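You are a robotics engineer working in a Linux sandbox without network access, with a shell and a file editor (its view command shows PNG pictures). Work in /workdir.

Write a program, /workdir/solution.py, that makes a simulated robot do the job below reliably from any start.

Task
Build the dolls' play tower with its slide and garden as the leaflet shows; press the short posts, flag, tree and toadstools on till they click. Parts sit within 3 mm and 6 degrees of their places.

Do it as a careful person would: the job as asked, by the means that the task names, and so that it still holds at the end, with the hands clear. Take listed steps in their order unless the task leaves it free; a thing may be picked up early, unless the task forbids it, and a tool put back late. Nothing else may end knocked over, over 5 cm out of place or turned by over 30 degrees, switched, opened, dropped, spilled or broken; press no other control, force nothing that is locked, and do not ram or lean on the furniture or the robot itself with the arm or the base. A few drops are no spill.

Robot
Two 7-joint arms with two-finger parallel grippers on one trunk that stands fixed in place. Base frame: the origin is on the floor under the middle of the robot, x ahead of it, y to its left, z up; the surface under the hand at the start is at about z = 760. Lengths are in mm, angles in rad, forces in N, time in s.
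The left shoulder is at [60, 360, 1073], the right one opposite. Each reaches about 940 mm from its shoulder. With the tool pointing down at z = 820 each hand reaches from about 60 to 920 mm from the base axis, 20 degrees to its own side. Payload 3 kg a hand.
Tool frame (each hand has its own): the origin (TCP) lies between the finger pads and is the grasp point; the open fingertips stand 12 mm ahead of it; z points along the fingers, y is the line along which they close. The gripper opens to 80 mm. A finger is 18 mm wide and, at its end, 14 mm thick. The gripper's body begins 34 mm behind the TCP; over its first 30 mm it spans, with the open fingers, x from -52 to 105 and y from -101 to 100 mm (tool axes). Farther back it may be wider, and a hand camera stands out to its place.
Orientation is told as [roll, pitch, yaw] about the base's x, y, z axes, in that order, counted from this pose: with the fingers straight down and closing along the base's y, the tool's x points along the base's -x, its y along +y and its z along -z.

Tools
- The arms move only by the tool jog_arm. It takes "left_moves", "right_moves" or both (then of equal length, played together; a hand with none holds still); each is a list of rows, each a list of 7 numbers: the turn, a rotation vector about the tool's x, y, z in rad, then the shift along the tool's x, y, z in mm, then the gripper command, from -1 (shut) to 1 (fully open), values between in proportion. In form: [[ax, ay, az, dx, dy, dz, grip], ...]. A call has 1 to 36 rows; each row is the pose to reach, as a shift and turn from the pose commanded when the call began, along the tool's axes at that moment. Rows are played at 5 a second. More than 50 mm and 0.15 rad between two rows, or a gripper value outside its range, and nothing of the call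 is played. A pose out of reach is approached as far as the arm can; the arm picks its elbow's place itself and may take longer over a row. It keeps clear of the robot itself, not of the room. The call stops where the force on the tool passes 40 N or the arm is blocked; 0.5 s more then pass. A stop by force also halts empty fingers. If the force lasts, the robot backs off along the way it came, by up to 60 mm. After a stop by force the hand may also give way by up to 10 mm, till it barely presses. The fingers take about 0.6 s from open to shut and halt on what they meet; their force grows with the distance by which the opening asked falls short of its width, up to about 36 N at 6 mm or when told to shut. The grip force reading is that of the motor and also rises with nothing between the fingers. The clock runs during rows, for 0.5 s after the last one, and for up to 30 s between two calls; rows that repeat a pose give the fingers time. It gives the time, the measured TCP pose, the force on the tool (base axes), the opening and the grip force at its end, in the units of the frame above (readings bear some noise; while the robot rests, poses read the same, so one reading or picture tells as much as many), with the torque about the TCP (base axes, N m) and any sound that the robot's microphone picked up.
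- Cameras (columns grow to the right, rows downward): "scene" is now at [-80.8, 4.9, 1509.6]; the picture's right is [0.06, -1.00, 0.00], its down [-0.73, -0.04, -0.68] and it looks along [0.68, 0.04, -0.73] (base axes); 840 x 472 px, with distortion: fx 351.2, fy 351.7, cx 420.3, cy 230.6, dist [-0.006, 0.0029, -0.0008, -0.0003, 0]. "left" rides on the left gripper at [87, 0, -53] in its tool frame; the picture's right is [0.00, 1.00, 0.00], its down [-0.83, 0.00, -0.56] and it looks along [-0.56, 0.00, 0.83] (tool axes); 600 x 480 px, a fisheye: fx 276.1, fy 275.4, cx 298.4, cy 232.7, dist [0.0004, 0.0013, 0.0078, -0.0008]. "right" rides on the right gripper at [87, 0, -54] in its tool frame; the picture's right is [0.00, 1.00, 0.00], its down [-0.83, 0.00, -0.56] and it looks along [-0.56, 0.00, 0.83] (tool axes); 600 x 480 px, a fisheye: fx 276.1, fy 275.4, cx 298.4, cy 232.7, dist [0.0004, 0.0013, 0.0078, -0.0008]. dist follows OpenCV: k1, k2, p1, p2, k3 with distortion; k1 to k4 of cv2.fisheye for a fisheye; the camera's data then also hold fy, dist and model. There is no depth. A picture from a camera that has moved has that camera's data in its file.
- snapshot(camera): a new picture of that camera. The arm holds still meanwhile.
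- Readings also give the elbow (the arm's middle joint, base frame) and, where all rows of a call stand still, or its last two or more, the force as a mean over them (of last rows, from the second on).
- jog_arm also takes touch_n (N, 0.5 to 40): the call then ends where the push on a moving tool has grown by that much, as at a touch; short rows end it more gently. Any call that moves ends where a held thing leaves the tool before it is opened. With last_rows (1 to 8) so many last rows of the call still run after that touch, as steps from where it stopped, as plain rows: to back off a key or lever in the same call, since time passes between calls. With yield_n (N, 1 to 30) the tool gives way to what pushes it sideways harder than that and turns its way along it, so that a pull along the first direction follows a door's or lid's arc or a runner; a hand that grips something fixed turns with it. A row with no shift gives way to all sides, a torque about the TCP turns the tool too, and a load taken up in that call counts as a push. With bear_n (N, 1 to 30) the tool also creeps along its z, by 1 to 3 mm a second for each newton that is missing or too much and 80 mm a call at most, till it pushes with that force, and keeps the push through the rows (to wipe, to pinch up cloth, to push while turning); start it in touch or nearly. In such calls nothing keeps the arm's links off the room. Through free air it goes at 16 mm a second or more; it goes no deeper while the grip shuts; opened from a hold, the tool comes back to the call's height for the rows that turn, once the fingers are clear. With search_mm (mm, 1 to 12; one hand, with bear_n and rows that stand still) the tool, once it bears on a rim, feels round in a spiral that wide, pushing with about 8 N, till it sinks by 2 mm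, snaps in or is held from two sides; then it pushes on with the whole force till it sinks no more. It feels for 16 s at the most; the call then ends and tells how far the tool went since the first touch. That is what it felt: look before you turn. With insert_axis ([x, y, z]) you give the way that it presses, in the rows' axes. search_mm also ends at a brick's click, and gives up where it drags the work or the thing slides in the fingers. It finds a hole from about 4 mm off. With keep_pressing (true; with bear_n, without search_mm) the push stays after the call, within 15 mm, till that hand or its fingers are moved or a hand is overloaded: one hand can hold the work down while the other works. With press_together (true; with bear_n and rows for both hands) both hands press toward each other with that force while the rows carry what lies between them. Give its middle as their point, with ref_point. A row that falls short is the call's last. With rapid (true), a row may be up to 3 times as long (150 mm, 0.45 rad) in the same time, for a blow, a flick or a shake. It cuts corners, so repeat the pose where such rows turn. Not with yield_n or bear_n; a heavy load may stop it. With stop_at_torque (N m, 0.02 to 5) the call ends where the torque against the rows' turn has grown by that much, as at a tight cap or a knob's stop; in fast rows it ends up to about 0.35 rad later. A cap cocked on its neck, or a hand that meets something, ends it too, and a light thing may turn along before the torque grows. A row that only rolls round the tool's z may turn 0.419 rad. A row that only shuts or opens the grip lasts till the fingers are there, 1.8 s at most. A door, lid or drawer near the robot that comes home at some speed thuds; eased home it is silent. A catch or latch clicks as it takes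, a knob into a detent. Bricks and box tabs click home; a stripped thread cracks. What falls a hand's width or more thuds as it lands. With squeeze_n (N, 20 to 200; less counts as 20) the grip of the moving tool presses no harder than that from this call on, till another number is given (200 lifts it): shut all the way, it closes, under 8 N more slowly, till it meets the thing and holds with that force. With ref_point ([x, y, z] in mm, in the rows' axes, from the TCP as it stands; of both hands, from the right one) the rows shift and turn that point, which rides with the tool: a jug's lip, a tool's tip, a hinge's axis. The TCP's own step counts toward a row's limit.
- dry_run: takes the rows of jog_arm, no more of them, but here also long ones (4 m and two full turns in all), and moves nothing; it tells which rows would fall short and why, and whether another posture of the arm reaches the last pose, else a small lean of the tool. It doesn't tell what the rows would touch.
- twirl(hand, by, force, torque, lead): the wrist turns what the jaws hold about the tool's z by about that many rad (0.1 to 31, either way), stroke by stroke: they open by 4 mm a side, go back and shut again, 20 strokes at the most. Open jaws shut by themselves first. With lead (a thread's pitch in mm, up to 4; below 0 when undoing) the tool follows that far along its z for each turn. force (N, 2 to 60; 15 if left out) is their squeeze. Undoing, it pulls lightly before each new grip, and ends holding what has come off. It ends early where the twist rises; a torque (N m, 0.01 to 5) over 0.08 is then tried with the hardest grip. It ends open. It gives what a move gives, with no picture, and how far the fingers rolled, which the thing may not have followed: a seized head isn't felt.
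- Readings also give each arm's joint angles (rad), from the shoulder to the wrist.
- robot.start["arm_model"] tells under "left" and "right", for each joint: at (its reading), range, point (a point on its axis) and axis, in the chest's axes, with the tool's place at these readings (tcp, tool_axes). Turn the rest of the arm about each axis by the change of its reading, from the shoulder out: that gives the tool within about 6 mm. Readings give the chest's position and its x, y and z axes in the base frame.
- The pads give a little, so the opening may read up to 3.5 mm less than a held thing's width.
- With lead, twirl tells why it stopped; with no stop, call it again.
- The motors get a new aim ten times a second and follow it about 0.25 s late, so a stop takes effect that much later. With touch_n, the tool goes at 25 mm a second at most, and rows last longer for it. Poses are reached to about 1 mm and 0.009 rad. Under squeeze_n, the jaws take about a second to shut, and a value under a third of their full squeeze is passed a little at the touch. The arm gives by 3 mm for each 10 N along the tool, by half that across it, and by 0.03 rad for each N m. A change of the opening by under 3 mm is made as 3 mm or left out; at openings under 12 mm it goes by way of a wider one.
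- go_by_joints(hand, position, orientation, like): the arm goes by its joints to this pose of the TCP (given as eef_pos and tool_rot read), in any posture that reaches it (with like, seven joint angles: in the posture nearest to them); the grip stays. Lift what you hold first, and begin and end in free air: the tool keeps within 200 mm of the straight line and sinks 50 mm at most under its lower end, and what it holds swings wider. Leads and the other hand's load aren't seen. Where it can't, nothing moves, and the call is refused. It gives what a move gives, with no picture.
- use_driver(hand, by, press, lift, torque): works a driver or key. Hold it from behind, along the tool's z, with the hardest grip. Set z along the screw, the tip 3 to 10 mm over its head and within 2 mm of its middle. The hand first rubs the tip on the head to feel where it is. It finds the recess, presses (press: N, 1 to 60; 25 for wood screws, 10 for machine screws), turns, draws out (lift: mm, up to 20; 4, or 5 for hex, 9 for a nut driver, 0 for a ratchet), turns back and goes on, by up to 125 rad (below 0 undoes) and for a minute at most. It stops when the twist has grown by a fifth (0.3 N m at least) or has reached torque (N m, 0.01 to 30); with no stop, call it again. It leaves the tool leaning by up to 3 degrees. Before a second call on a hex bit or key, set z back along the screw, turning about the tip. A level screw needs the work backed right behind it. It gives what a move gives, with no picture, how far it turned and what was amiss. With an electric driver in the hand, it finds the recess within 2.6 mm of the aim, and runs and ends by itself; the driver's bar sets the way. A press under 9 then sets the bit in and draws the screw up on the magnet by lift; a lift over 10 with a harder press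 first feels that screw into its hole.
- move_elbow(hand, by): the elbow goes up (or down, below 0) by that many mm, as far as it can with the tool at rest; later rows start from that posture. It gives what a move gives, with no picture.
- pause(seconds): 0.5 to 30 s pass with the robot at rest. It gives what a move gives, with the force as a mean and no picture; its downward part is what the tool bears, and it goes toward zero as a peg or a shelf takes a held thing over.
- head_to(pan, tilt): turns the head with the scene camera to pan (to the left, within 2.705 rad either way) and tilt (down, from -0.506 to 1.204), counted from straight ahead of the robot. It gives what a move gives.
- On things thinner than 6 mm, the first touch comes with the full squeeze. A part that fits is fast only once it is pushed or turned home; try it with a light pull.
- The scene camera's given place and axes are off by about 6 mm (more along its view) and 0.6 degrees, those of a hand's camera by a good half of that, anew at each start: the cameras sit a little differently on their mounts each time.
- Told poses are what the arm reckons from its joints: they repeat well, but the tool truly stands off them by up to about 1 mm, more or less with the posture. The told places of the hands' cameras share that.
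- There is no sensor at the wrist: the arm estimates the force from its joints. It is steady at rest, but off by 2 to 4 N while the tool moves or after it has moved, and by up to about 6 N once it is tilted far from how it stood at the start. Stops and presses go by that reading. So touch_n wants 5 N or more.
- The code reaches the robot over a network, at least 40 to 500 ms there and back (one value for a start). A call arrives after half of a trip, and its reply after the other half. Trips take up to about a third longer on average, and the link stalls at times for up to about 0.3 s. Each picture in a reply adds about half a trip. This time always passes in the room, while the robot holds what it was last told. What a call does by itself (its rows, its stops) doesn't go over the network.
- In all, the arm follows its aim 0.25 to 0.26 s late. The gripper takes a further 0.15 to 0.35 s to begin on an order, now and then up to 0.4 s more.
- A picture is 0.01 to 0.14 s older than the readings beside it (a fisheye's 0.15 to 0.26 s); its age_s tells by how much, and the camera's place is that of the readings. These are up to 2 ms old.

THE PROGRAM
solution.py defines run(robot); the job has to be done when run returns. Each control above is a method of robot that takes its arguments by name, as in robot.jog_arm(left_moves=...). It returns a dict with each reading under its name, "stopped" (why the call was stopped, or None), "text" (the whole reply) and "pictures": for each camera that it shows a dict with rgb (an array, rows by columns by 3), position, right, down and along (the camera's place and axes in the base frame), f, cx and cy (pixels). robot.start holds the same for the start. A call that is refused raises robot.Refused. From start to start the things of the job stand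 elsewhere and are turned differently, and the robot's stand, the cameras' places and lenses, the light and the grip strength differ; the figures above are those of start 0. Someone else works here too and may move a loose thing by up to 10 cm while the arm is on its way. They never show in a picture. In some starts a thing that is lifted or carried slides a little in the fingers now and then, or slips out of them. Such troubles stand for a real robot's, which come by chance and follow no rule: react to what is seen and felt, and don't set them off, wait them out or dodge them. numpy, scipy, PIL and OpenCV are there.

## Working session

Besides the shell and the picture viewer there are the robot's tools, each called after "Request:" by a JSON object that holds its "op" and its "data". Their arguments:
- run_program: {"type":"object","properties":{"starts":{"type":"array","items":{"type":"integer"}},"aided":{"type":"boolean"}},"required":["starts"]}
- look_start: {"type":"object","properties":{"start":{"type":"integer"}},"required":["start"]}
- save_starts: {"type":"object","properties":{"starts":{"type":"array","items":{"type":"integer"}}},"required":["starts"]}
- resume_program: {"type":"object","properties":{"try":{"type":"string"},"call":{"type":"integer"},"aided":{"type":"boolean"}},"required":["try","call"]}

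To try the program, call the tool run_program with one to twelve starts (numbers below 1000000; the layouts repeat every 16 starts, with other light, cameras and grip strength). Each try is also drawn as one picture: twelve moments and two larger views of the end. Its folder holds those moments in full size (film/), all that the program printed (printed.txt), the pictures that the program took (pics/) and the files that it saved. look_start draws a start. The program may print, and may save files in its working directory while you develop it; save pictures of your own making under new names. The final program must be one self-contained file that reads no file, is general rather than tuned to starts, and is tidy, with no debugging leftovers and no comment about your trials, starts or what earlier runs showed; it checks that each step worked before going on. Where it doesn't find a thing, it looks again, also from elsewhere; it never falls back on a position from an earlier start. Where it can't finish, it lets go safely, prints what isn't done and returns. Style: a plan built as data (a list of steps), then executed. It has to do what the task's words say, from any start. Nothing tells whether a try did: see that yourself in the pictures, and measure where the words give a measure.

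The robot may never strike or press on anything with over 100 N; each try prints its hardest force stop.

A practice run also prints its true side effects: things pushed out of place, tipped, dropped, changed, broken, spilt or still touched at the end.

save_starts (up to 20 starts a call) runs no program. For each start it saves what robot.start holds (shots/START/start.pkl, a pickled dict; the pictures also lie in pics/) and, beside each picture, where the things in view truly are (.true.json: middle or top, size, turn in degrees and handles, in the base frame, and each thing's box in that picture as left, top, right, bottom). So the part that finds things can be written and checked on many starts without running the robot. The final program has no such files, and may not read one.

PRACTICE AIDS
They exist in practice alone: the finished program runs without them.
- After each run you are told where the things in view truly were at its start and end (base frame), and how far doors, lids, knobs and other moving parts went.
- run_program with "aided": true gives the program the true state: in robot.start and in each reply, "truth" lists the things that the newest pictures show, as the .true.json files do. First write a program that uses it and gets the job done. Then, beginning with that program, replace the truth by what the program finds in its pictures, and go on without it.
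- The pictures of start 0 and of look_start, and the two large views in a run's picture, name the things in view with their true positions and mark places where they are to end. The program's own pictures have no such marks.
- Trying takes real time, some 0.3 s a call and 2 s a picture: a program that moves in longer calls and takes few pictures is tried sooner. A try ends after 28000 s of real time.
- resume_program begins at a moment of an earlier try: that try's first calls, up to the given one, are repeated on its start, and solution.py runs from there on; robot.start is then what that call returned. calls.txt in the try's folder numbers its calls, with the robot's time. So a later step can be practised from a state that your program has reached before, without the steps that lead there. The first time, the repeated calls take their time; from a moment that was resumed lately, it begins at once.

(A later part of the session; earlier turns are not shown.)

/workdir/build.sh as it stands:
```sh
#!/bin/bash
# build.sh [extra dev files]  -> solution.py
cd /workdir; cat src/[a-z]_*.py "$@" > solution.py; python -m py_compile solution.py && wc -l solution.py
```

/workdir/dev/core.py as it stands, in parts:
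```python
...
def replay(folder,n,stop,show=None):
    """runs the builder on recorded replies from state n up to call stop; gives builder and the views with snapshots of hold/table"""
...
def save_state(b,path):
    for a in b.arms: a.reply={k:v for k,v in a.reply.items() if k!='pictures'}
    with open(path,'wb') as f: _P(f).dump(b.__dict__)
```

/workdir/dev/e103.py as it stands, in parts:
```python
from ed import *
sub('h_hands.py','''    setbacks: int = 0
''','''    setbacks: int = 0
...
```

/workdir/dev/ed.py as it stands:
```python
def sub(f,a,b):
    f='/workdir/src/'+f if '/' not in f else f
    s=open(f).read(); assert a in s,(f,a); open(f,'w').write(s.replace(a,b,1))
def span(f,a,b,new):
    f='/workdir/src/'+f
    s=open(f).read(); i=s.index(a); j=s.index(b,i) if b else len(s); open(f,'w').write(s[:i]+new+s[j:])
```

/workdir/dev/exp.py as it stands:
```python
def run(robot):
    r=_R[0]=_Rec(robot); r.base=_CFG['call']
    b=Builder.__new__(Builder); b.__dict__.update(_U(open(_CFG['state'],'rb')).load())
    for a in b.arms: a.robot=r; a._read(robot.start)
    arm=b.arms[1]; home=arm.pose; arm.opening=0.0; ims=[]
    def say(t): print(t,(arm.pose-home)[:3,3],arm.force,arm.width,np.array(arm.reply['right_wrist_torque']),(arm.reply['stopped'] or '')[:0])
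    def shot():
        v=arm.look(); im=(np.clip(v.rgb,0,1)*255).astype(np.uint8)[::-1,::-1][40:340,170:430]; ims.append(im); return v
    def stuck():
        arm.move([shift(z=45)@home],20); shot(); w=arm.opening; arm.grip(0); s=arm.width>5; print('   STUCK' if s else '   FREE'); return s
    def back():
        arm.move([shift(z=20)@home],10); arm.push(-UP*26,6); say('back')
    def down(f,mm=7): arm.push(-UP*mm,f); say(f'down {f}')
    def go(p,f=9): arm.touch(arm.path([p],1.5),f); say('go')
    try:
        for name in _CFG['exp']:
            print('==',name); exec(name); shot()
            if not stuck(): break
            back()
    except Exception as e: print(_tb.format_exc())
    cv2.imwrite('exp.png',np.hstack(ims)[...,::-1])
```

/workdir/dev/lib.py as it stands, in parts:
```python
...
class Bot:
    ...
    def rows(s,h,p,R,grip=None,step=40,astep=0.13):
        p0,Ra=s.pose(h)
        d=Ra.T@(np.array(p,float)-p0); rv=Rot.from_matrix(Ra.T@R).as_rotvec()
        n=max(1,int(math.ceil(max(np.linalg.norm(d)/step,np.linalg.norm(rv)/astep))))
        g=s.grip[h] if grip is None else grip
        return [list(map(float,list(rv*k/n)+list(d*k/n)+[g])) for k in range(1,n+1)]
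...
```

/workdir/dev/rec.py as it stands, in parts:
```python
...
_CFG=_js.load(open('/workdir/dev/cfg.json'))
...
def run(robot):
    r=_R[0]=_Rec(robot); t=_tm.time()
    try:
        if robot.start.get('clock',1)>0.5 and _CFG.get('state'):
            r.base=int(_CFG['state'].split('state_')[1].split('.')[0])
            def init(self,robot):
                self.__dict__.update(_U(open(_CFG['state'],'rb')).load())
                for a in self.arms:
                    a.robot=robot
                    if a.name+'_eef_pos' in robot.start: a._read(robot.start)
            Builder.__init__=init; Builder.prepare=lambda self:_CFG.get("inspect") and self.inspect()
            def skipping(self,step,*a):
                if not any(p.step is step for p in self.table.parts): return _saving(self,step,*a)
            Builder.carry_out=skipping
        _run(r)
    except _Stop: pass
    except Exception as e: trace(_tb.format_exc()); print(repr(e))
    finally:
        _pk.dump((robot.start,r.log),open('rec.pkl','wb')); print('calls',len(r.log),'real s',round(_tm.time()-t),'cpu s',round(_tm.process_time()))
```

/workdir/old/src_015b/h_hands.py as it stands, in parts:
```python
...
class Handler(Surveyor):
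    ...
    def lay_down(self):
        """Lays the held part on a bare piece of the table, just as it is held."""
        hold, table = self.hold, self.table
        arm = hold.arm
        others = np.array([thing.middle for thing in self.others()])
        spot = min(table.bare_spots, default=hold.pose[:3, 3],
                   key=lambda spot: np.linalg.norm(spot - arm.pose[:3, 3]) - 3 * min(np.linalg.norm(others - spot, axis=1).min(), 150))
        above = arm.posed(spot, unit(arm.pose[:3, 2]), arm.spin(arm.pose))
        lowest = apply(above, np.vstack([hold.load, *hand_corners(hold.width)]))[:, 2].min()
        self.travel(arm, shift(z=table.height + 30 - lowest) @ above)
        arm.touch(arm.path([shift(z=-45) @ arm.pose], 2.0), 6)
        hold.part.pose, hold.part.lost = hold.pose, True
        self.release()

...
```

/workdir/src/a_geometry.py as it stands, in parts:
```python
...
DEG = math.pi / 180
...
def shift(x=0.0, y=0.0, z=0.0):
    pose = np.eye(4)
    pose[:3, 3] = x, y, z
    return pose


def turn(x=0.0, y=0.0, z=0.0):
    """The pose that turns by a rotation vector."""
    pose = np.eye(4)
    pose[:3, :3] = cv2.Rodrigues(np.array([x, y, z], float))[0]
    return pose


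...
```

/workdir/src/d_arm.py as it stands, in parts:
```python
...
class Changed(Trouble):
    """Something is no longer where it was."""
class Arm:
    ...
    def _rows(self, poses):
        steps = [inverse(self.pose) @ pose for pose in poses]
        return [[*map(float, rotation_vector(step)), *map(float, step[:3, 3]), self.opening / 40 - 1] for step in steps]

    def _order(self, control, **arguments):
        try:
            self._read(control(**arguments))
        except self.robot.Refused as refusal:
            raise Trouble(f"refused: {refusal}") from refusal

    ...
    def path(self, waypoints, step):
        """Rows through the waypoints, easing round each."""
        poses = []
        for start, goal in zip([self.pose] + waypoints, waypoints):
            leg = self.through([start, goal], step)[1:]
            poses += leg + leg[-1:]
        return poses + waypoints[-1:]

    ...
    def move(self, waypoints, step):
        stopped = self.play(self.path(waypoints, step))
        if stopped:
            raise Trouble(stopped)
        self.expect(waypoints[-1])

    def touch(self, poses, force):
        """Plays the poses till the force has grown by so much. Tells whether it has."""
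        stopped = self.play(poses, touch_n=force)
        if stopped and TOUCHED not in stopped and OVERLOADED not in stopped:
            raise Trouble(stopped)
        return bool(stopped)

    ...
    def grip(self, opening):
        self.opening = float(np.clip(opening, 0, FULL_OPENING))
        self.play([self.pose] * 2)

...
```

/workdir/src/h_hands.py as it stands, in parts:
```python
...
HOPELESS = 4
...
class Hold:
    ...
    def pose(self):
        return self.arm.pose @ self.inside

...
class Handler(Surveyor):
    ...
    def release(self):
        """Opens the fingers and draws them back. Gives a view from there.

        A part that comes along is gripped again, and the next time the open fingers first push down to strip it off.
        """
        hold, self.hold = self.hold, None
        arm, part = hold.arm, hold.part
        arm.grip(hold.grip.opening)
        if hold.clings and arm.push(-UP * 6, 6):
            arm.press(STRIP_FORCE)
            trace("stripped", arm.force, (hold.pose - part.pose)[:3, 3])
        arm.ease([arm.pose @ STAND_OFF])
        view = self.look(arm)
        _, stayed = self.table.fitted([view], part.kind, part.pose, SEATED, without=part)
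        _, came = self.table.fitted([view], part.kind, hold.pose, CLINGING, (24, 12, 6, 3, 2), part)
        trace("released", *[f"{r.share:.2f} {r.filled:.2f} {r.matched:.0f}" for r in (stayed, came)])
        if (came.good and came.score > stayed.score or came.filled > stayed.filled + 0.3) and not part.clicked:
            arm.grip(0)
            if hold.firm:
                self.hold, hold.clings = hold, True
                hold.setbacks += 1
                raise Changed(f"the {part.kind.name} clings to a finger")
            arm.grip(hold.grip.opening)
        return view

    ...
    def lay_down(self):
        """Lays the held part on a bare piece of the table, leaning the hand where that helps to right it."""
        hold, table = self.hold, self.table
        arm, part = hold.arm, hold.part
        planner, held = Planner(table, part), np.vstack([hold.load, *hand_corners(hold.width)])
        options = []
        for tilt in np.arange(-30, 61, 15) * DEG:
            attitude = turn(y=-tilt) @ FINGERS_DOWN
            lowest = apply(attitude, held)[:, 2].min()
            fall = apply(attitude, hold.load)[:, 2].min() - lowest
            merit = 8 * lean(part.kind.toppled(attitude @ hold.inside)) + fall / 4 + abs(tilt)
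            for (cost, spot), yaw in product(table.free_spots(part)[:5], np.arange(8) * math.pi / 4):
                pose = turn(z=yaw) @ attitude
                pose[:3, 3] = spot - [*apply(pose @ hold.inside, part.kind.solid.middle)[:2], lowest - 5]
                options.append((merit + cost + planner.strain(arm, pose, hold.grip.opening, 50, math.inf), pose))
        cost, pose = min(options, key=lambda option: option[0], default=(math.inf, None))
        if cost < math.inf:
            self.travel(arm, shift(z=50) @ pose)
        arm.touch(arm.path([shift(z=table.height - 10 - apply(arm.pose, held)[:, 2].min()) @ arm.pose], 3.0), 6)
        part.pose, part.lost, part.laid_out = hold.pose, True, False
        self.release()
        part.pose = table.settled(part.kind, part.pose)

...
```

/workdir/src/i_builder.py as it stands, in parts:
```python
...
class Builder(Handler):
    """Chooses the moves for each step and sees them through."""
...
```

Request:
{"op": "resume_program", "data": {"try": "036_start93", "call": 383}}

```text
start 93: the program ran to its end; ended at 912 s after 8 calls; force stops 0; side effects: tower tall4 is still touched; picture: runs/043_start93/film.png
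truly, at the start (base frame, mm): tower lawn plate middle [635.0, -103.0, 770.0], turned 162.0 degrees; toy sandpit middle [714.0, -401.0, 773.0], turned -88.0 degrees; tall post middle [550.0, 204.0, 808.0], turned -90.0 degrees; tall post middle [550.0, 160.0, 808.0], turned -90.0 degrees; tall post middle [550.0, 116.0, 808.0], turned -90.0 degrees; tall post middle [550.0, 72.0, 808.0], turned -90.0 degrees; tower deck middle [638.0, 168.0, 776.0], turned -90.0 degrees; slide chute middle [802.0, -353.0, 804.0], turned -88.0 degrees; toy ladder middle [711.0, -311.0, 804.0], turned 92.0 degrees; toy railing middle [638.0, 74.0, 787.0], turned 0.0 degrees; toy railing middle [776.0, 74.0, 787.0], turned 0.0 degrees; tower roof middle [776.0, 166.0, 794.0], turned -90.0 degrees; short post middle [505.0, 204.0, 804.0], turned -90.0 degrees; short post middle [505.0, 160.0, 804.0], turned -90.0 degrees; short post middle [505.0, 116.0, 804.0], turned -90.0 degrees; short post middle [505.0, 72.0, 804.0], turned -90.0 degrees
truly, at the end (base frame, mm): tower lawn plate middle [632.0, -102.0, 770.0], turned 161.0 degrees; toy sandpit middle [661.0, -134.0, 777.0], turned 162.0 degrees; tall post middle [550.0, 203.0, 808.0], turned -90.0 degrees; tall post middle [686.0, -185.0, 878.0], turned -138.0 degrees; tall post middle [712.0, -109.0, 878.0], turned -124.0 degrees; tall post middle [635.0, -85.0, 890.0], turned -91.0 degrees; tower deck middle [661.0, -135.0, 829.0], turned 71.0 degrees; slide chute middle [565.0, -103.0, 808.0], turned 162.0 degrees; toy ladder middle [720.0, -155.0, 808.0], turned -19.0 degrees; toy railing middle [675.0, -94.0, 847.0], turned 161.0 degrees; toy railing middle [647.0, -175.0, 847.0], turned -18.0 degrees; tower roof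 middle [775.0, 166.0, 794.0], turned -90.0 degrees; short post middle [636.0, -84.0, 809.0], turned -124.0 degrees; short post middle [610.0, -160.0, 809.0], turned -79.0 degrees; short post middle [712.0, -109.0, 809.0], turned -124.0 degrees; toy flag middle [540.0, -421.0, 784.0], turned -88.0 degrees
== arm.play([shift(z=-k)@arm.pose for k in (2,4,6,6)]);say('pressed');arm.grip(26);say('open')
pressed [ 0.5  0.1 -0.1] [-1.5  0.2 13.2] 14.7 [ 0.1   0.33 -0.03] 
open [ 0.5 -0.3  0. ] [ 1.1 -1.7  2. ] 25.5 [ 0.15  0.11 -0.06] 
   STUCK
back [-0.7  1.  12.2] [-0.1  0.7  3.4] 14.7 [-0.07  0.13 -0.12]
```

```bash
cd /workdir; python - <<'E'
s=open('dev/exp.py').read()
s=s.replace("    try:\n","""    def rows(items):
        out=[]
        for p,g in items:
            arm.opening=g; out+=arm._rows([p])
        arm._order(r.jog_arm,right_moves=out); say('rows')
    try:
""",1)
open('dev/exp.py','w').write(s)
E
cat > dev/cfg.json <<'E'
{"state":"/workdir/runs/036_start93/state_364.pkl","call":383,"exp":["rows([(shift(z=-k)@arm.pose,g) for k,g in ((2,0),(4,0),(6,0),(7,0),(7,0),(7,26),(7,26),(7,26),(7,26),(7,26),(7,26))])"]}
E
./build.sh dev/rec.py dev/exp.py
```

```text
2694 solution.py
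```

Request:
{"op": "resume_program", "data": {"try": "036_start93", "call": 383}}

```text
start 93: the program ran to its end; ended at 912 s after 7 calls; force stops 0; side effects: tower tall4 is still touched; picture: runs/044_start93/film.png
truly, at the start (base frame, mm): tower lawn plate middle [635.0, -103.0, 770.0], turned 162.0 degrees; toy sandpit middle [714.0, -401.0, 773.0], turned -88.0 degrees; tall post middle [550.0, 204.0, 808.0], turned -90.0 degrees; tall post middle [550.0, 160.0, 808.0], turned -90.0 degrees; tall post middle [550.0, 116.0, 808.0], turned -90.0 degrees; tall post middle [550.0, 72.0, 808.0], turned -90.0 degrees; tower deck middle [638.0, 168.0, 776.0], turned -90.0 degrees; slide chute middle [802.0, -353.0, 804.0], turned -88.0 degrees; toy ladder middle [711.0, -311.0, 804.0], turned 92.0 degrees; toy railing middle [638.0, 74.0, 787.0], turned 0.0 degrees; toy railing middle [776.0, 74.0, 787.0], turned 0.0 degrees; tower roof middle [776.0, 166.0, 794.0], turned -90.0 degrees; short post middle [505.0, 204.0, 804.0], turned -90.0 degrees; short post middle [505.0, 160.0, 804.0], turned -90.0 degrees; short post middle [505.0, 116.0, 804.0], turned -90.0 degrees; short post middle [505.0, 72.0, 804.0], turned -90.0 degrees
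truly, at the end (base frame, mm): tower lawn plate middle [632.0, -102.0, 770.0], turned 161.0 degrees; toy sandpit middle [661.0, -135.0, 777.0], turned 162.0 degrees; tall post middle [550.0, 203.0, 808.0], turned -90.0 degrees; tall post middle [686.0, -186.0, 878.0], turned -139.0 degrees; tall post middle [712.0, -110.0, 878.0], turned -124.0 degrees; tall post middle [635.0, -85.0, 890.0], turned -91.0 degrees; tower deck middle [661.0, -136.0, 829.0], turned 71.0 degrees; slide chute middle [565.0, -104.0, 808.0], turned 162.0 degrees; toy ladder middle [720.0, -156.0, 808.0], turned -19.0 degrees; toy railing middle [675.0, -95.0, 847.0], turned 161.0 degrees; toy railing middle [647.0, -176.0, 847.0], turned -18.0 degrees; tower roof middle [775.0, 166.0, 794.0], turned -90.0 degrees; short post middle [636.0, -85.0, 809.0], turned -124.0 degrees; short post middle [610.0, -161.0, 809.0], turned -79.0 degrees; short post middle [712.0, -110.0, 809.0], turned -124.0 degrees; toy flag middle [540.0, -421.0, 784.0], turned -88.0 degrees
== rows([(shift(z=-k)@arm.pose,g) for k,g in ((2,0),(4,0),(6,0),(7,0),(7,0),(7,26),(7,26),(7,26),(7,26),(7,26),(7,26))])
rows [ 1.3 -0.9 -0.3] [-0.2 -2.6 14.9] 25.5 [ 0.29  0.16 -0.12] 
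   STUCK
back [-0.4  0.6 11.3] [ 0.5 -1.7  1.1] 14.7 [ 0.18  0.13 -0.2 ]
```

```bash
cd /workdir; cat > dev/cfg.json <<'E'
{"state":"/workdir/runs/036_start93/state_364.pkl","call":383,"exp":["rows([(shift(z=-k)@arm.pose,g) for k,g in ((2,0),(4,0),(6,0),(8,0),(8,0),(8,26),(8,26),(8,32),(8,36),(8,40),(8,40),(8,40),(8,40))])"]}
E
./build.sh dev/rec.py dev/exp.py
```

```text
2694 solution.py
```

Request:
{"op": "resume_program", "data": {"try": "036_start93", "call": 383}}

```text
start 93: the program ran to its end; ended at 909 s after 6 calls; force stops 0; side effects: tower tall4 is still touched; picture: runs/045_start93/film.png
truly, at the start (base frame, mm): tower lawn plate middle [635.0, -103.0, 770.0], turned 162.0 degrees; toy sandpit middle [714.0, -401.0, 773.0], turned -88.0 degrees; tall post middle [550.0, 204.0, 808.0], turned -90.0 degrees; tall post middle [550.0, 160.0, 808.0], turned -90.0 degrees; tall post middle [550.0, 116.0, 808.0], turned -90.0 degrees; tall post middle [550.0, 72.0, 808.0], turned -90.0 degrees; tower deck middle [638.0, 168.0, 776.0], turned -90.0 degrees; slide chute middle [802.0, -353.0, 804.0], turned -88.0 degrees; toy ladder middle [711.0, -311.0, 804.0], turned 92.0 degrees; toy railing middle [638.0, 74.0, 787.0], turned 0.0 degrees; toy railing middle [776.0, 74.0, 787.0], turned 0.0 degrees; tower roof middle [776.0, 166.0, 794.0], turned -90.0 degrees; short post middle [505.0, 204.0, 804.0], turned -90.0 degrees; short post middle [505.0, 160.0, 804.0], turned -90.0 degrees; short post middle [505.0, 116.0, 804.0], turned -90.0 degrees; short post middle [505.0, 72.0, 804.0], turned -90.0 degrees
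truly, at the end (base frame, mm): tower lawn plate middle [628.0, -96.0, 770.0], turned 161.0 degrees; toy sandpit middle [656.0, -128.0, 777.0], turned 162.0 degrees; tall post middle [550.0, 203.0, 808.0], turned -90.0 degrees; tall post middle [682.0, -179.0, 878.0], turned -139.0 degrees; tall post middle [707.0, -103.0, 878.0], turned -124.0 degrees; tall post middle [636.0, -84.0, 912.0], turned -90.0 degrees; tower deck middle [656.0, -129.0, 829.0], turned 71.0 degrees; slide chute middle [560.0, -98.0, 808.0], turned 162.0 degrees; toy ladder middle [716.0, -149.0, 808.0], turned -18.0 degrees; toy railing middle [671.0, -88.0, 847.0], turned 161.0 degrees; toy railing middle [643.0, -170.0, 847.0], turned -18.0 degrees; tower roof middle [775.0, 166.0, 794.0], turned -90.0 degrees; short post middle [632.0, -78.0, 809.0], turned -125.0 degrees; short post middle [606.0, -154.0, 809.0], turned -79.0 degrees; short post middle [707.0, -104.0, 809.0], turned -124.0 degrees; toy flag middle [540.0, -421.0, 784.0], turned -88.0 degrees
== rows([(shift(z=-k)@arm.pose,g) for k,g in ((2,0),(4,0),(6,0),(8,0),(8,0),(8,26),(8,26),(8,32),(8,36),(8,40),(8,40),(8,40),(8,40))])
rows [ 3.4 -4.5 -0.5] [ 1.7 -9.  15.2] 38.7 [ 0.33  0.23 -0.1 ] 
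   STUCK
Traceback (most recent call last):
  File "solution.py", line 2692, in run
    back()
    ~~~~^^
  File "solution.py", line 2680, in back
    arm.move([shift(z=20)@home],10); arm.push(-UP*26,6); say('back')
    ~~~~~~~~^^^^^^^^^^^^^^^^^^^^^^^
  File "solution.py", line 1006, in move
    self.expect(waypoints[-1])
    ~~~~~~~~~~~^^^^^^^^^^^^^^^
  File "solution.py", line 1000, in expect
    raise Trouble("the arm fell short")
<run_path>.Trouble: the arm fell short
```

```bash
cd /workdir; cat > dev/cfg.json <<'E'
{"state":"/workdir/runs/036_start93/state_364.pkl","call":383,"exp":["arm.grip(26);rows([(shift(z=-k)@arm.pose@turn(x=a),26) for k,a in ((2,0),(4,0),(6,0),(6,.04),(6,.08),(6,.12),(6,.12),(6,.06),(6,0),(6,-.04),(6,-.08),(6,-.12),(6,-.12),(6,-.06),(6,0),(0,0),(0,0))])"]}
E
./build.sh dev/rec.py dev/exp.py
```

```text
2694 solution.py
```

Request:
{"op": "resume_program", "data": {"try": "036_start93", "call": 383}}

```text
start 93: the program ran to its end; ended at 914 s after 8 calls; force stops 0; side effects: tower tall4 is still touched; picture: runs/046_start93/film.png
truly, at the start (base frame, mm): tower lawn plate middle [635.0, -103.0, 770.0], turned 162.0 degrees; toy sandpit middle [714.0, -401.0, 773.0], turned -88.0 degrees; tall post middle [550.0, 204.0, 808.0], turned -90.0 degrees; tall post middle [550.0, 160.0, 808.0], turned -90.0 degrees; tall post middle [550.0, 116.0, 808.0], turned -90.0 degrees; tall post middle [550.0, 72.0, 808.0], turned -90.0 degrees; tower deck middle [638.0, 168.0, 776.0], turned -90.0 degrees; slide chute middle [802.0, -353.0, 804.0], turned -88.0 degrees; toy ladder middle [711.0, -311.0, 804.0], turned 92.0 degrees; toy railing middle [638.0, 74.0, 787.0], turned 0.0 degrees; toy railing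 middle [776.0, 74.0, 787.0], turned 0.0 degrees; tower roof middle [776.0, 166.0, 794.0], turned -90.0 degrees; short post middle [505.0, 204.0, 804.0], turned -90.0 degrees; short post middle [505.0, 160.0, 804.0], turned -90.0 degrees; short post middle [505.0, 116.0, 804.0], turned -90.0 degrees; short post middle [505.0, 72.0, 804.0], turned -90.0 degrees
truly, at the end (base frame, mm): tower lawn plate middle [632.0, -102.0, 770.0], turned 162.0 degrees; toy sandpit middle [660.0, -134.0, 777.0], turned 162.0 degrees; tall post middle [550.0, 203.0, 808.0], turned -90.0 degrees; tall post middle [686.0, -186.0, 878.0], turned -138.0 degrees; tall post middle [711.0, -110.0, 878.0], turned -124.0 degrees; tall post middle [635.0, -85.0, 889.0], turned -91.0 degrees; tower deck middle [660.0, -135.0, 829.0], turned 71.0 degrees; slide chute middle [564.0, -103.0, 808.0], turned 162.0 degrees; toy ladder middle [720.0, -156.0, 808.0], turned -19.0 degrees; toy railing middle [674.0, -95.0, 847.0], turned 161.0 degrees; toy railing middle [646.0, -176.0, 847.0], turned -19.0 degrees; tower roof middle [775.0, 166.0, 794.0], turned -90.0 degrees; short post middle [635.0, -84.0, 809.0], turned -125.0 degrees; short post middle [610.0, -160.0, 809.0], turned -79.0 degrees; short post middle [711.0, -110.0, 809.0], turned -124.0 degrees; toy flag middle [540.0, -421.0, 784.0], turned -88.0 degrees
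== arm.grip(26);rows([(shift(z=-k)@arm.pose@turn(x=a),26) for k,a in ((2,0),(4,0),(6,0),(6,.04),(6,.08),(6,.12),(6,.12),(6,.06),(6,0),(6,-.04),(6,-.08),(6,-.12),(6,-.12),(6,-.06),(6,0),(0,0),(0,0))])
rows [ 0.5 -0.3 -0.2] [ 1.1 -0.5  1.7] 25.5 [-0.08 -0.04 -0.01] 
   STUCK
back [-1.2  0.5 10.9] [ 0.1 -1.  -0.7] 14.7 [ 0.   -0.06 -0.15]
```

```bash
cd /workdir; cat > dev/cfg.json <<'E'
{"state":"/workdir/runs/036_start93/state_364.pkl","call":428,"exp":["arm.grip(26);rows([(shift(z=-k)@arm.pose@shift(y=a),26) for k,a in ((2,0),(4,0),(6,0),(6,3),(6,6),(6,9),(6,12),(6,12),(6,6),(6,0),(6,-3),(6,-6),(6,-9),(6,-12),(6,-12),(6,-6),(6,0),(0,0),(0,0))])"]}
E
./build.sh dev/rec.py dev/exp.py
```

```text
2694 solution.py
```

Request:
{"op": "resume_program", "data": {"try": "036_start93", "call": 428}}

```text
start 93: the program ran to its end; ended at 994 s after 8 calls; force stops 0; side effects: tower tall4 is still touched; picture: runs/047_start93/film.png
truly, at the start (base frame, mm): tower lawn plate middle [635.0, -103.0, 770.0], turned 162.0 degrees; toy sandpit middle [714.0, -401.0, 773.0], turned -88.0 degrees; tall post middle [550.0, 204.0, 808.0], turned -90.0 degrees; tall post middle [550.0, 160.0, 808.0], turned -90.0 degrees; tall post middle [550.0, 116.0, 808.0], turned -90.0 degrees; tall post middle [550.0, 72.0, 808.0], turned -90.0 degrees; tower deck middle [638.0, 168.0, 776.0], turned -90.0 degrees; slide chute middle [802.0, -353.0, 804.0], turned -88.0 degrees; toy ladder middle [711.0, -311.0, 804.0], turned 92.0 degrees; toy railing middle [638.0, 74.0, 787.0], turned 0.0 degrees; toy railing middle [776.0, 74.0, 787.0], turned 0.0 degrees; tower roof middle [776.0, 166.0, 794.0], turned -90.0 degrees; short post middle [505.0, 204.0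, 804.0], turned -90.0 degrees; short post middle [505.0, 160.0, 804.0], turned -90.0 degrees; short post middle [505.0, 116.0, 804.0], turned -90.0 degrees; short post middle [505.0, 72.0, 804.0], turned -90.0 degrees
truly, at the end (base frame, mm): tower lawn plate middle [629.0, -97.0, 770.0], turned 161.0 degrees; toy sandpit middle [658.0, -129.0, 777.0], turned 162.0 degrees; tall post middle [550.0, 203.0, 808.0], turned -90.0 degrees; tall post middle [709.0, -105.0, 878.0], turned -124.0 degrees; tall post middle [418.0, -27.0, 805.0], turned -72.0 degrees; tower deck middle [658.0, -130.0, 829.0], turned 71.0 degrees; slide chute middle [562.0, -99.0, 808.0], turned 162.0 degrees; toy ladder middle [718.0, -151.0, 808.0], turned -19.0 degrees; tower roof middle [775.0, 166.0, 794.0], turned -90.0 degrees; short post middle [633.0, -79.0, 809.0], turned -124.0 degrees; short post middle [607.0, -155.0, 809.0], turned -79.0 degrees; short post middle [683.0, -180.0, 809.0], turned -138.0 degrees; short post middle [709.0, -105.0, 809.0], turned -124.0 degrees; toy flag middle [540.0, -421.0, 784.0], turned -88.0 degrees; toy tree trunk middle [625.0, -405.0, 798.0], turned -88.0 degrees; toy tree top middle [621.0, -315.0, 787.0], turned -88.0 degrees
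== arm.grip(26);rows([(shift(z=-k)@arm.pose@shift(y=a),26) for k,a in ((2,0),(4,0),(6,0),(6,3),(6,6),(6,9),(6,12),(6,12),(6,6),(6,0),(6,-3),(6,-6),(6,-9),(6,-12),(6,-12),(6,-6),(6,0),(0,0),(0,0))])
rows [-0.1 -0.4 -0.1] [ 0.4 -1.6  0.6] 26.4 [ 0.26  0.05 -0.12] 
   STUCK
back [0.3 0.6 0. ] [ 0.4 -1.6  1.6] 14.4 [ 0.14  0.05 -0.1 ]
```

```bash
cd /workdir; python - <<'E'
import json
def m(axis,amp,depth):
    seq=[(depth*k/3,0) for k in (1,2,3)]+[(depth,amp*s) for s in (.25,.5,.75,1,1,.5,0,-.25,-.5,-.75,-1,-1,-.5,0)]+[(0,0),(0,0)]
    f={'x':'shift(x=a)','y':'shift(y=a)','rz':'turn(z=a)','ry':'turn(y=a)','rx':'turn(x=a)'}[axis]
    return f"arm.grip(26);rows([(shift(z=-k)@arm.pose@{f},26) for k,a in {seq}])"
ex=[m('rz',.28,10),m('x',14,10),m('y',14,11),m('y',28,11),m('rx',.28,10),m('ry',.28,10)]
json.dump({"state":"/workdir/runs/036_start93/state_364.pkl","call":428,"exp":ex},open('dev/cfg.json','w'))
s=open('dev/exp.py').read().replace("print('==',name)","print('==',name[40:100])")
open('dev/exp.py','w').write(s)
E
./build.sh dev/rec.py dev/exp.py
```

```text
2694 solution.py
```

Request:
{"op": "resume_program", "data": {"try": "036_start93", "call": 428}}

```text
start 93: the program ran to its end; ended at 1020 s after 22 calls; force stops 1, the hardest at 47 N; side effects: none; picture: runs/048_start93/film.png
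truly, at the start (base frame, mm): tower lawn plate middle [635.0, -103.0, 770.0], turned 162.0 degrees; toy sandpit middle [714.0, -401.0, 773.0], turned -88.0 degrees; tall post middle [550.0, 204.0, 808.0], turned -90.0 degrees; tall post middle [550.0, 160.0, 808.0], turned -90.0 degrees; tall post middle [550.0, 116.0, 808.0], turned -90.0 degrees; tall post middle [550.0, 72.0, 808.0], turned -90.0 degrees; tower deck middle [638.0, 168.0, 776.0], turned -90.0 degrees; slide chute middle [802.0, -353.0, 804.0], turned -88.0 degrees; toy ladder middle [711.0, -311.0, 804.0], turned 92.0 degrees; toy railing middle [638.0, 74.0, 787.0], turned 0.0 degrees; toy railing middle [776.0, 74.0, 787.0], turned 0.0 degrees; tower roof middle [776.0, 166.0, 794.0], turned -90.0 degrees; short post middle [505.0, 204.0, 804.0], turned -90.0 degrees; short post middle [505.0, 160.0, 804.0], turned -90.0 degrees; short post middle [505.0, 116.0, 804.0], turned -90.0 degrees; short post middle [505.0, 72.0, 804.0], turned -90.0 degrees
truly, at the end (base frame, mm): tower lawn plate middle [629.0, -97.0, 770.0], turned 161.0 degrees; toy sandpit middle [658.0, -129.0, 777.0], turned 162.0 degrees; tall post middle [550.0, 203.0, 808.0], turned -90.0 degrees; tall post middle [683.0, -180.0, 878.0], turned -138.0 degrees; tall post middle [709.0, -105.0, 878.0], turned -124.0 degrees; tall post middle [431.0, -44.0, 769.0], turned -139.0 degrees; tower deck middle [658.0, -130.0, 829.0], turned 71.0 degrees; slide chute middle [562.0, -99.0, 808.0], turned 162.0 degrees; toy ladder middle [718.0, -151.0, 808.0], turned -19.0 degrees; toy railing middle [672.0, -90.0, 847.0], turned 161.0 degrees; toy railing middle [645.0, -171.0, 847.0], turned -19.0 degrees; tower roof middle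 [775.0, 166.0, 794.0], turned -90.0 degrees; short post middle [633.0, -79.0, 809.0], turned -124.0 degrees; short post middle [607.0, -155.0, 809.0], turned -79.0 degrees; short post middle [683.0, -180.0, 809.0], turned -138.0 degrees; short post middle [709.0, -105.0, 809.0], turned -124.0 degrees
== @turn(z=a),26) for k,a in [(3.3333333333333335, 0), (6.66666
rows [ 0.  -0.5 -0.1] [ 0.  -0.2  1.5] 26.4 [ 0.09  0.05 -0.11] 
   STUCK
back [-0.2  0.2  0.1] [ 0.  -0.9  1.5] 14.4 [ 0.07  0.09 -0.13] 
== @shift(x=a),26) for k,a in [(3.3333333333333335, 0), (6.6666
rows [-0.4  0.   0. ] [1.1 0.4 2.6] 26.4 [ 0.11  0.09 -0.07] 
   STUCK
back [ 0.2 -0.6 -0.2] [ 1.  -1.4  1.4] 14.4 [ 0.17  0.21 -0.02] 
== @shift(y=a),26) for k,a in [(3.6666666666666665, 0), (7.3333
rows [-9.9 11.5 -1.8] [ 0.1 -1.8  0.3] 26.4 [ 0.26  0.08 -0.14] 
   FREE
```

```bash
cd /workdir; python - <<'E'
import json
ex=["arm.move([shift(z=40)@home,shift(z=30)@home@turn(y=-.8)],20);say('tilted');print(arm.pose);arm.touch(arm.path([shift(z=-70)@arm.pose],2.5),6);say('touch');arm.grip(26);shot();down(8,10);shot();down(14,10);shot();down(20,10);shot();down(28,8)"]
json.dump({"state":"/workdir/runs/036_start93/state_364.pkl","call":428,"exp":ex},open('dev/cfg.json','w'))
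E
./build.sh dev/rec.py dev/exp.py
```

```text
2694 solution.py
```

Request:
{"op": "resume_program", "data": {"try": "036_start93", "call": 428}}

```text
start 93: the program ran to its end; ended at 1004 s after 15 calls; force stops 0; side effects: none; picture: runs/049_start93/film.png
truly, at the start (base frame, mm): tower lawn plate middle [635.0, -103.0, 770.0], turned 162.0 degrees; toy sandpit middle [714.0, -401.0, 773.0], turned -88.0 degrees; tall post middle [550.0, 204.0, 808.0], turned -90.0 degrees; tall post middle [550.0, 160.0, 808.0], turned -90.0 degrees; tall post middle [550.0, 116.0, 808.0], turned -90.0 degrees; tall post middle [550.0, 72.0, 808.0], turned -90.0 degrees; tower deck middle [638.0, 168.0, 776.0], turned -90.0 degrees; slide chute middle [802.0, -353.0, 804.0], turned -88.0 degrees; toy ladder middle [711.0, -311.0, 804.0], turned 92.0 degrees; toy railing middle [638.0, 74.0, 787.0], turned 0.0 degrees; toy railing middle [776.0, 74.0, 787.0], turned 0.0 degrees; tower roof middle [776.0, 166.0, 794.0], turned -90.0 degrees; short post middle [505.0, 204.0, 804.0], turned -90.0 degrees; short post middle [505.0, 160.0, 804.0], turned -90.0 degrees; short post middle [505.0, 116.0, 804.0], turned -90.0 degrees; short post middle [505.0, 72.0, 804.0], turned -90.0 degrees
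truly, at the end (base frame, mm): tower lawn plate middle [629.0, -97.0, 770.0], turned 161.0 degrees; toy sandpit middle [658.0, -129.0, 777.0], turned 162.0 degrees; tall post middle [550.0, 203.0, 808.0], turned -90.0 degrees; tall post middle [683.0, -180.0, 878.0], turned -138.0 degrees; tall post middle [709.0, -105.0, 878.0], turned -124.0 degrees; tall post middle [422.0, -19.0, 769.0], turned -49.0 degrees; tower deck middle [658.0, -130.0, 829.0], turned 71.0 degrees; slide chute middle [562.0, -99.0, 808.0], turned 162.0 degrees; toy ladder middle [718.0, -151.0, 808.0], turned -19.0 degrees; toy railing middle [672.0, -90.0, 847.0], turned 161.0 degrees; toy railing middle [645.0, -171.0, 847.0], turned -19.0 degrees; tower roof middle [775.0, 166.0, 794.0], turned -90.0 degrees; short post middle [633.0, -79.0, 809.0], turned -124.0 degrees; short post middle [607.0, -155.0, 809.0], turned -79.0 degrees; short post middle [683.0, -180.0, 809.0], turned -138.0 degrees; short post middle [709.0, -105.0, 809.0], turned -124.0 degrees
== ome@turn(y=-.8)],20);say('tilted');print(arm.pose);arm.touch
tilted [ 0.3 -0.3 30. ] [ 1.4 -2.4  0.8] 14.4 [0.32 0.21 0.11] 
[[ -0.5   -0.7    0.51 418.7 ]
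 [ -0.48   0.71   0.51 -27.4 ]
 [ -0.72   0.01  -0.69 859.  ]
 [  0.     0.     0.     1.  ]]
touch [  0.    0.3 -14.8] [ 1.4 -0.3  2.7] 14.4 [0.01 0.25 0.08] 
down 8 [ -0.9  -0.9 -15.7] [ 1.6 -0.1  3.7] 26.4 [-0.01  0.26  0.1 ] 
down 14 [ -0.2  -1.1 -15.5] [ 1.7 -0.2  3.7] 26.4 [-0.01  0.2   0.12] 
down 20 [ -1.5  -1.5 -16.2] [-0.8 -0.9 10.3] 26.4 [0.23 0.24 0.12] 
down 28 [ -0.2  -0.2 -25.6] [1.9 0.1 3.6] 26.4 [-0.1   0.46 -0.11] 
   FREE
```

```bash
cd /workdir/dev; cat > e104.py <<'E'
from ed import *
sub('h_hands.py','''                hold.setbacks += 1
                raise Changed(f"the {part''','''                hold.setbacks += HOPELESS // 2
                raise Changed(f"the {part''')
sub('h_hands.py','''leaning the hand where that helps to right it."""''','''leaning the hand where that helps to right it or to pry it off."""''')
sub('h_hands.py','for tilt in np.arange(-30, 61, 15) * DEG:','for tilt in np.arange(45 if hold.clings else -30, 61, 15) * DEG:')
sub('h_hands.py','@ arm.pose], 3.0), 6)','@ arm.pose], 2.0), 6)')
E
python e104.py; python - <<'E' | tail -3
from core import *
_t=trace; trace=lambda *a:None
b,seen=replay('036_start93',364,376)
b.hold.clings=True; b.hold.setbacks=2; b.aim=None; b.hold.arm.opening=0.0
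print(b.hold.inside)
save_state(b,'st/state_389.pkl')
b.hold.setbacks=4
save_state(b,'st/state_406.pkl')
E
cd ..; python - <<'E'
s=open('dev/rec.py').read()
a='''            Builder.carry_out=skipping
'''
b='''            Builder.carry_out=skipping
            if _CFG.get('skip_inspect'): Builder.inspect=lambda self:None
'''
if 'skip_inspect' not in s: open('dev/rec.py','w').write(s.replace(a,b))
E
echo '{"state":"/workdir/dev/st/state_389.pkl","until":"roof","skip_inspect":1}' > dev/cfg.json; ./build.sh dev/rec.py
```

```text
 [ 0.    1.    0.   -0.04]
 [ 0.    0.   -1.   68.04]
 [ 0.    0.    0.    1.  ]]
2669 solution.py
```

Request:
{"op": "resume_program", "data": {"try": "036_start93", "call": 389}}

```text
start 93: the program ran to its end; ended at 1090 s after 80 calls; force stops 0; side effects: none; picture: runs/050_start93/film.png
truly, at the start (base frame, mm): tower lawn plate middle [635.0, -103.0, 770.0], turned 162.0 degrees; toy sandpit middle [714.0, -401.0, 773.0], turned -88.0 degrees; tall post middle [550.0, 204.0, 808.0], turned -90.0 degrees; tall post middle [550.0, 160.0, 808.0], turned -90.0 degrees; tall post middle [550.0, 116.0, 808.0], turned -90.0 degrees; tall post middle [550.0, 72.0, 808.0], turned -90.0 degrees; tower deck middle [638.0, 168.0, 776.0], turned -90.0 degrees; slide chute middle [802.0, -353.0, 804.0], turned -88.0 degrees; toy ladder middle [711.0, -311.0, 804.0], turned 92.0 degrees; toy railing middle [638.0, 74.0, 787.0], turned 0.0 degrees; toy railing middle [776.0, 74.0, 787.0], turned 0.0 degrees; tower roof middle [776.0, 166.0, 794.0], turned -90.0 degrees; short post middle [505.0, 204.0, 804.0], turned -90.0 degrees; short post middle [505.0, 160.0, 804.0], turned -90.0 degrees; short post middle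 [505.0, 116.0, 804.0], turned -90.0 degrees; short post middle [505.0, 72.0, 804.0], turned -90.0 degrees
truly, at the end (base frame, mm): tower lawn plate middle [631.0, -99.0, 770.0], turned 161.0 degrees; toy sandpit middle [659.0, -131.0, 777.0], turned 161.0 degrees; tall post middle [635.0, -81.0, 878.0], turned -109.0 degrees; tall post middle [684.0, -183.0, 878.0], turned -138.0 degrees; tall post middle [710.0, -107.0, 878.0], turned -124.0 degrees; tall post middle [609.0, -157.0, 878.0], turned 50.0 degrees; tower deck middle [659.0, -132.0, 829.0], turned 71.0 degrees; slide chute middle [563.0, -100.0, 808.0], turned 161.0 degrees; toy ladder middle [719.0, -153.0, 808.0], turned -19.0 degrees; toy railing middle [673.0, -92.0, 847.0], turned 161.0 degrees; toy railing middle [645.0, -173.0, 847.0], turned -19.0 degrees; tower roof middle [775.0, 166.0, 794.0], turned -90.0 degrees; short post middle [635.0, -81.0, 809.0], turned -124.0 degrees; short post middle [609.0, -157.0, 809.0], turned -79.0 degrees; short post middle [685.0, -183.0, 809.0], turned -138.0 degrees; short post middle [710.0, -107.0, 809.0], turned -124.0 degrees
tall post 3: the tall post clings to a finger
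calls 80 real s 314 cpu s 8
```

```bash
cd /workdir; grep -v "plate\|host\| off " runs/050_start93/trace.txt | cut -c1-190
```

```text
[389] state tall post 3
[389] => tall post 3 0.0
[391] hold [-1.7 -0.1 -1.9] [-0.7  0.3  0. ] 0.81 0.94 220 
[393] hold [-1.6 -0.6 -1.1] [0.  0.6 0. ] 0.66 0.78 178 [-0.5 -0.1 -2.6] [-0.5  0.9  0.1] 0.87 0.94 224 SLID
[395] hold [ 0.2 -0.2  0. ] [-0.2  0.1  0.1] 0.76 0.95 183 
[396] lined [ 0.01 -0.13 18.52] 0.2
[397] sunk [ 0.25 -0.62  0.42] [ 0.4 -0.7  2.2]
[401] stripped [-0.5 -0.1  4.1] [ 1.31  0.94 -0.18]
[403] released 0.06 0.44 9 0.90 0.96 280
[404] TROUBLE the tall post clings to a finger
[406] => None None
[412] stripped [ 2.3 -0.5  2.2] [ -2.    -0.55 -20.05]
[414] released 0.00 0.01 0 0.00 0.00 0
[422] still there tall post
[422] == tall post tall post 3 right 0 0 (0, 0, 62) 0.1
[426] part [-0.04 -0.05  0.04 -0.    0.    0.  ] 0.73 0.96 323
[431] hold [-0.  -0.1  0.4] [0.  0.4 0. ] 0.82 0.94 211 
[433] hold [-0.   0.   0.4] [ 0.2  0.3 -0. ] 0.68 0.95 177 
[435] hold [-0.  -0.   0.3] [ 0.1  0.2 -0. ] 0.69 0.95 180 
[436] lined [-0.19 -0.22 18.39] 0.3
[437] sunk [ 0.21 -0.12 -0.21] [-0.8 -0.1  1.5]
[441] released 0.77 0.97 208 0.13 0.38 45
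[443] state tall post 4
[443] == tall post tall post 4 right 23 68 (0, 0, 62) 6.2
[447] part [ 0.36  1.55  0.05 -0.   -0.   -0.  ] 0.69 0.8 294
[452] hold [-0.5  0.   0.2] [-0.1  0.   0. ] 0.72 0.92 93 [ 1.7 -0.   6.2] [ 0.1  1.4 -0. ] 0.88 0.92 133 SLID
[454] hold [0.1 0.  0.2] [0.1 0.2 0. ] 0.97 1.00 141 
[456] hold [0.1 0.  0.2] [0.1 0.2 0. ] 1.00 1.00 151 
[459] lined [ 0.01 -0.56 17.91] 0.2
[460] sunk [ 0.12 -0.17 16.  ] [ 1.2 -1.2  1.6]
[463] sunk [-0.67 -0.02  4.51] [ 1.8 -1.   1.8]
[467] released 0.79 1.00 148 0.15 0.47 21
```

```bash
cd /workdir; echo '{}' > dev/cfg.json; ./build.sh dev/rec.py; mkdir -p old/src_051 && cp src/*.py old/src_051/; df -h /workdir | tail -1
```

```text
2669 solution.py
/dev/vda        252G  6.1G   76G   8% /
```

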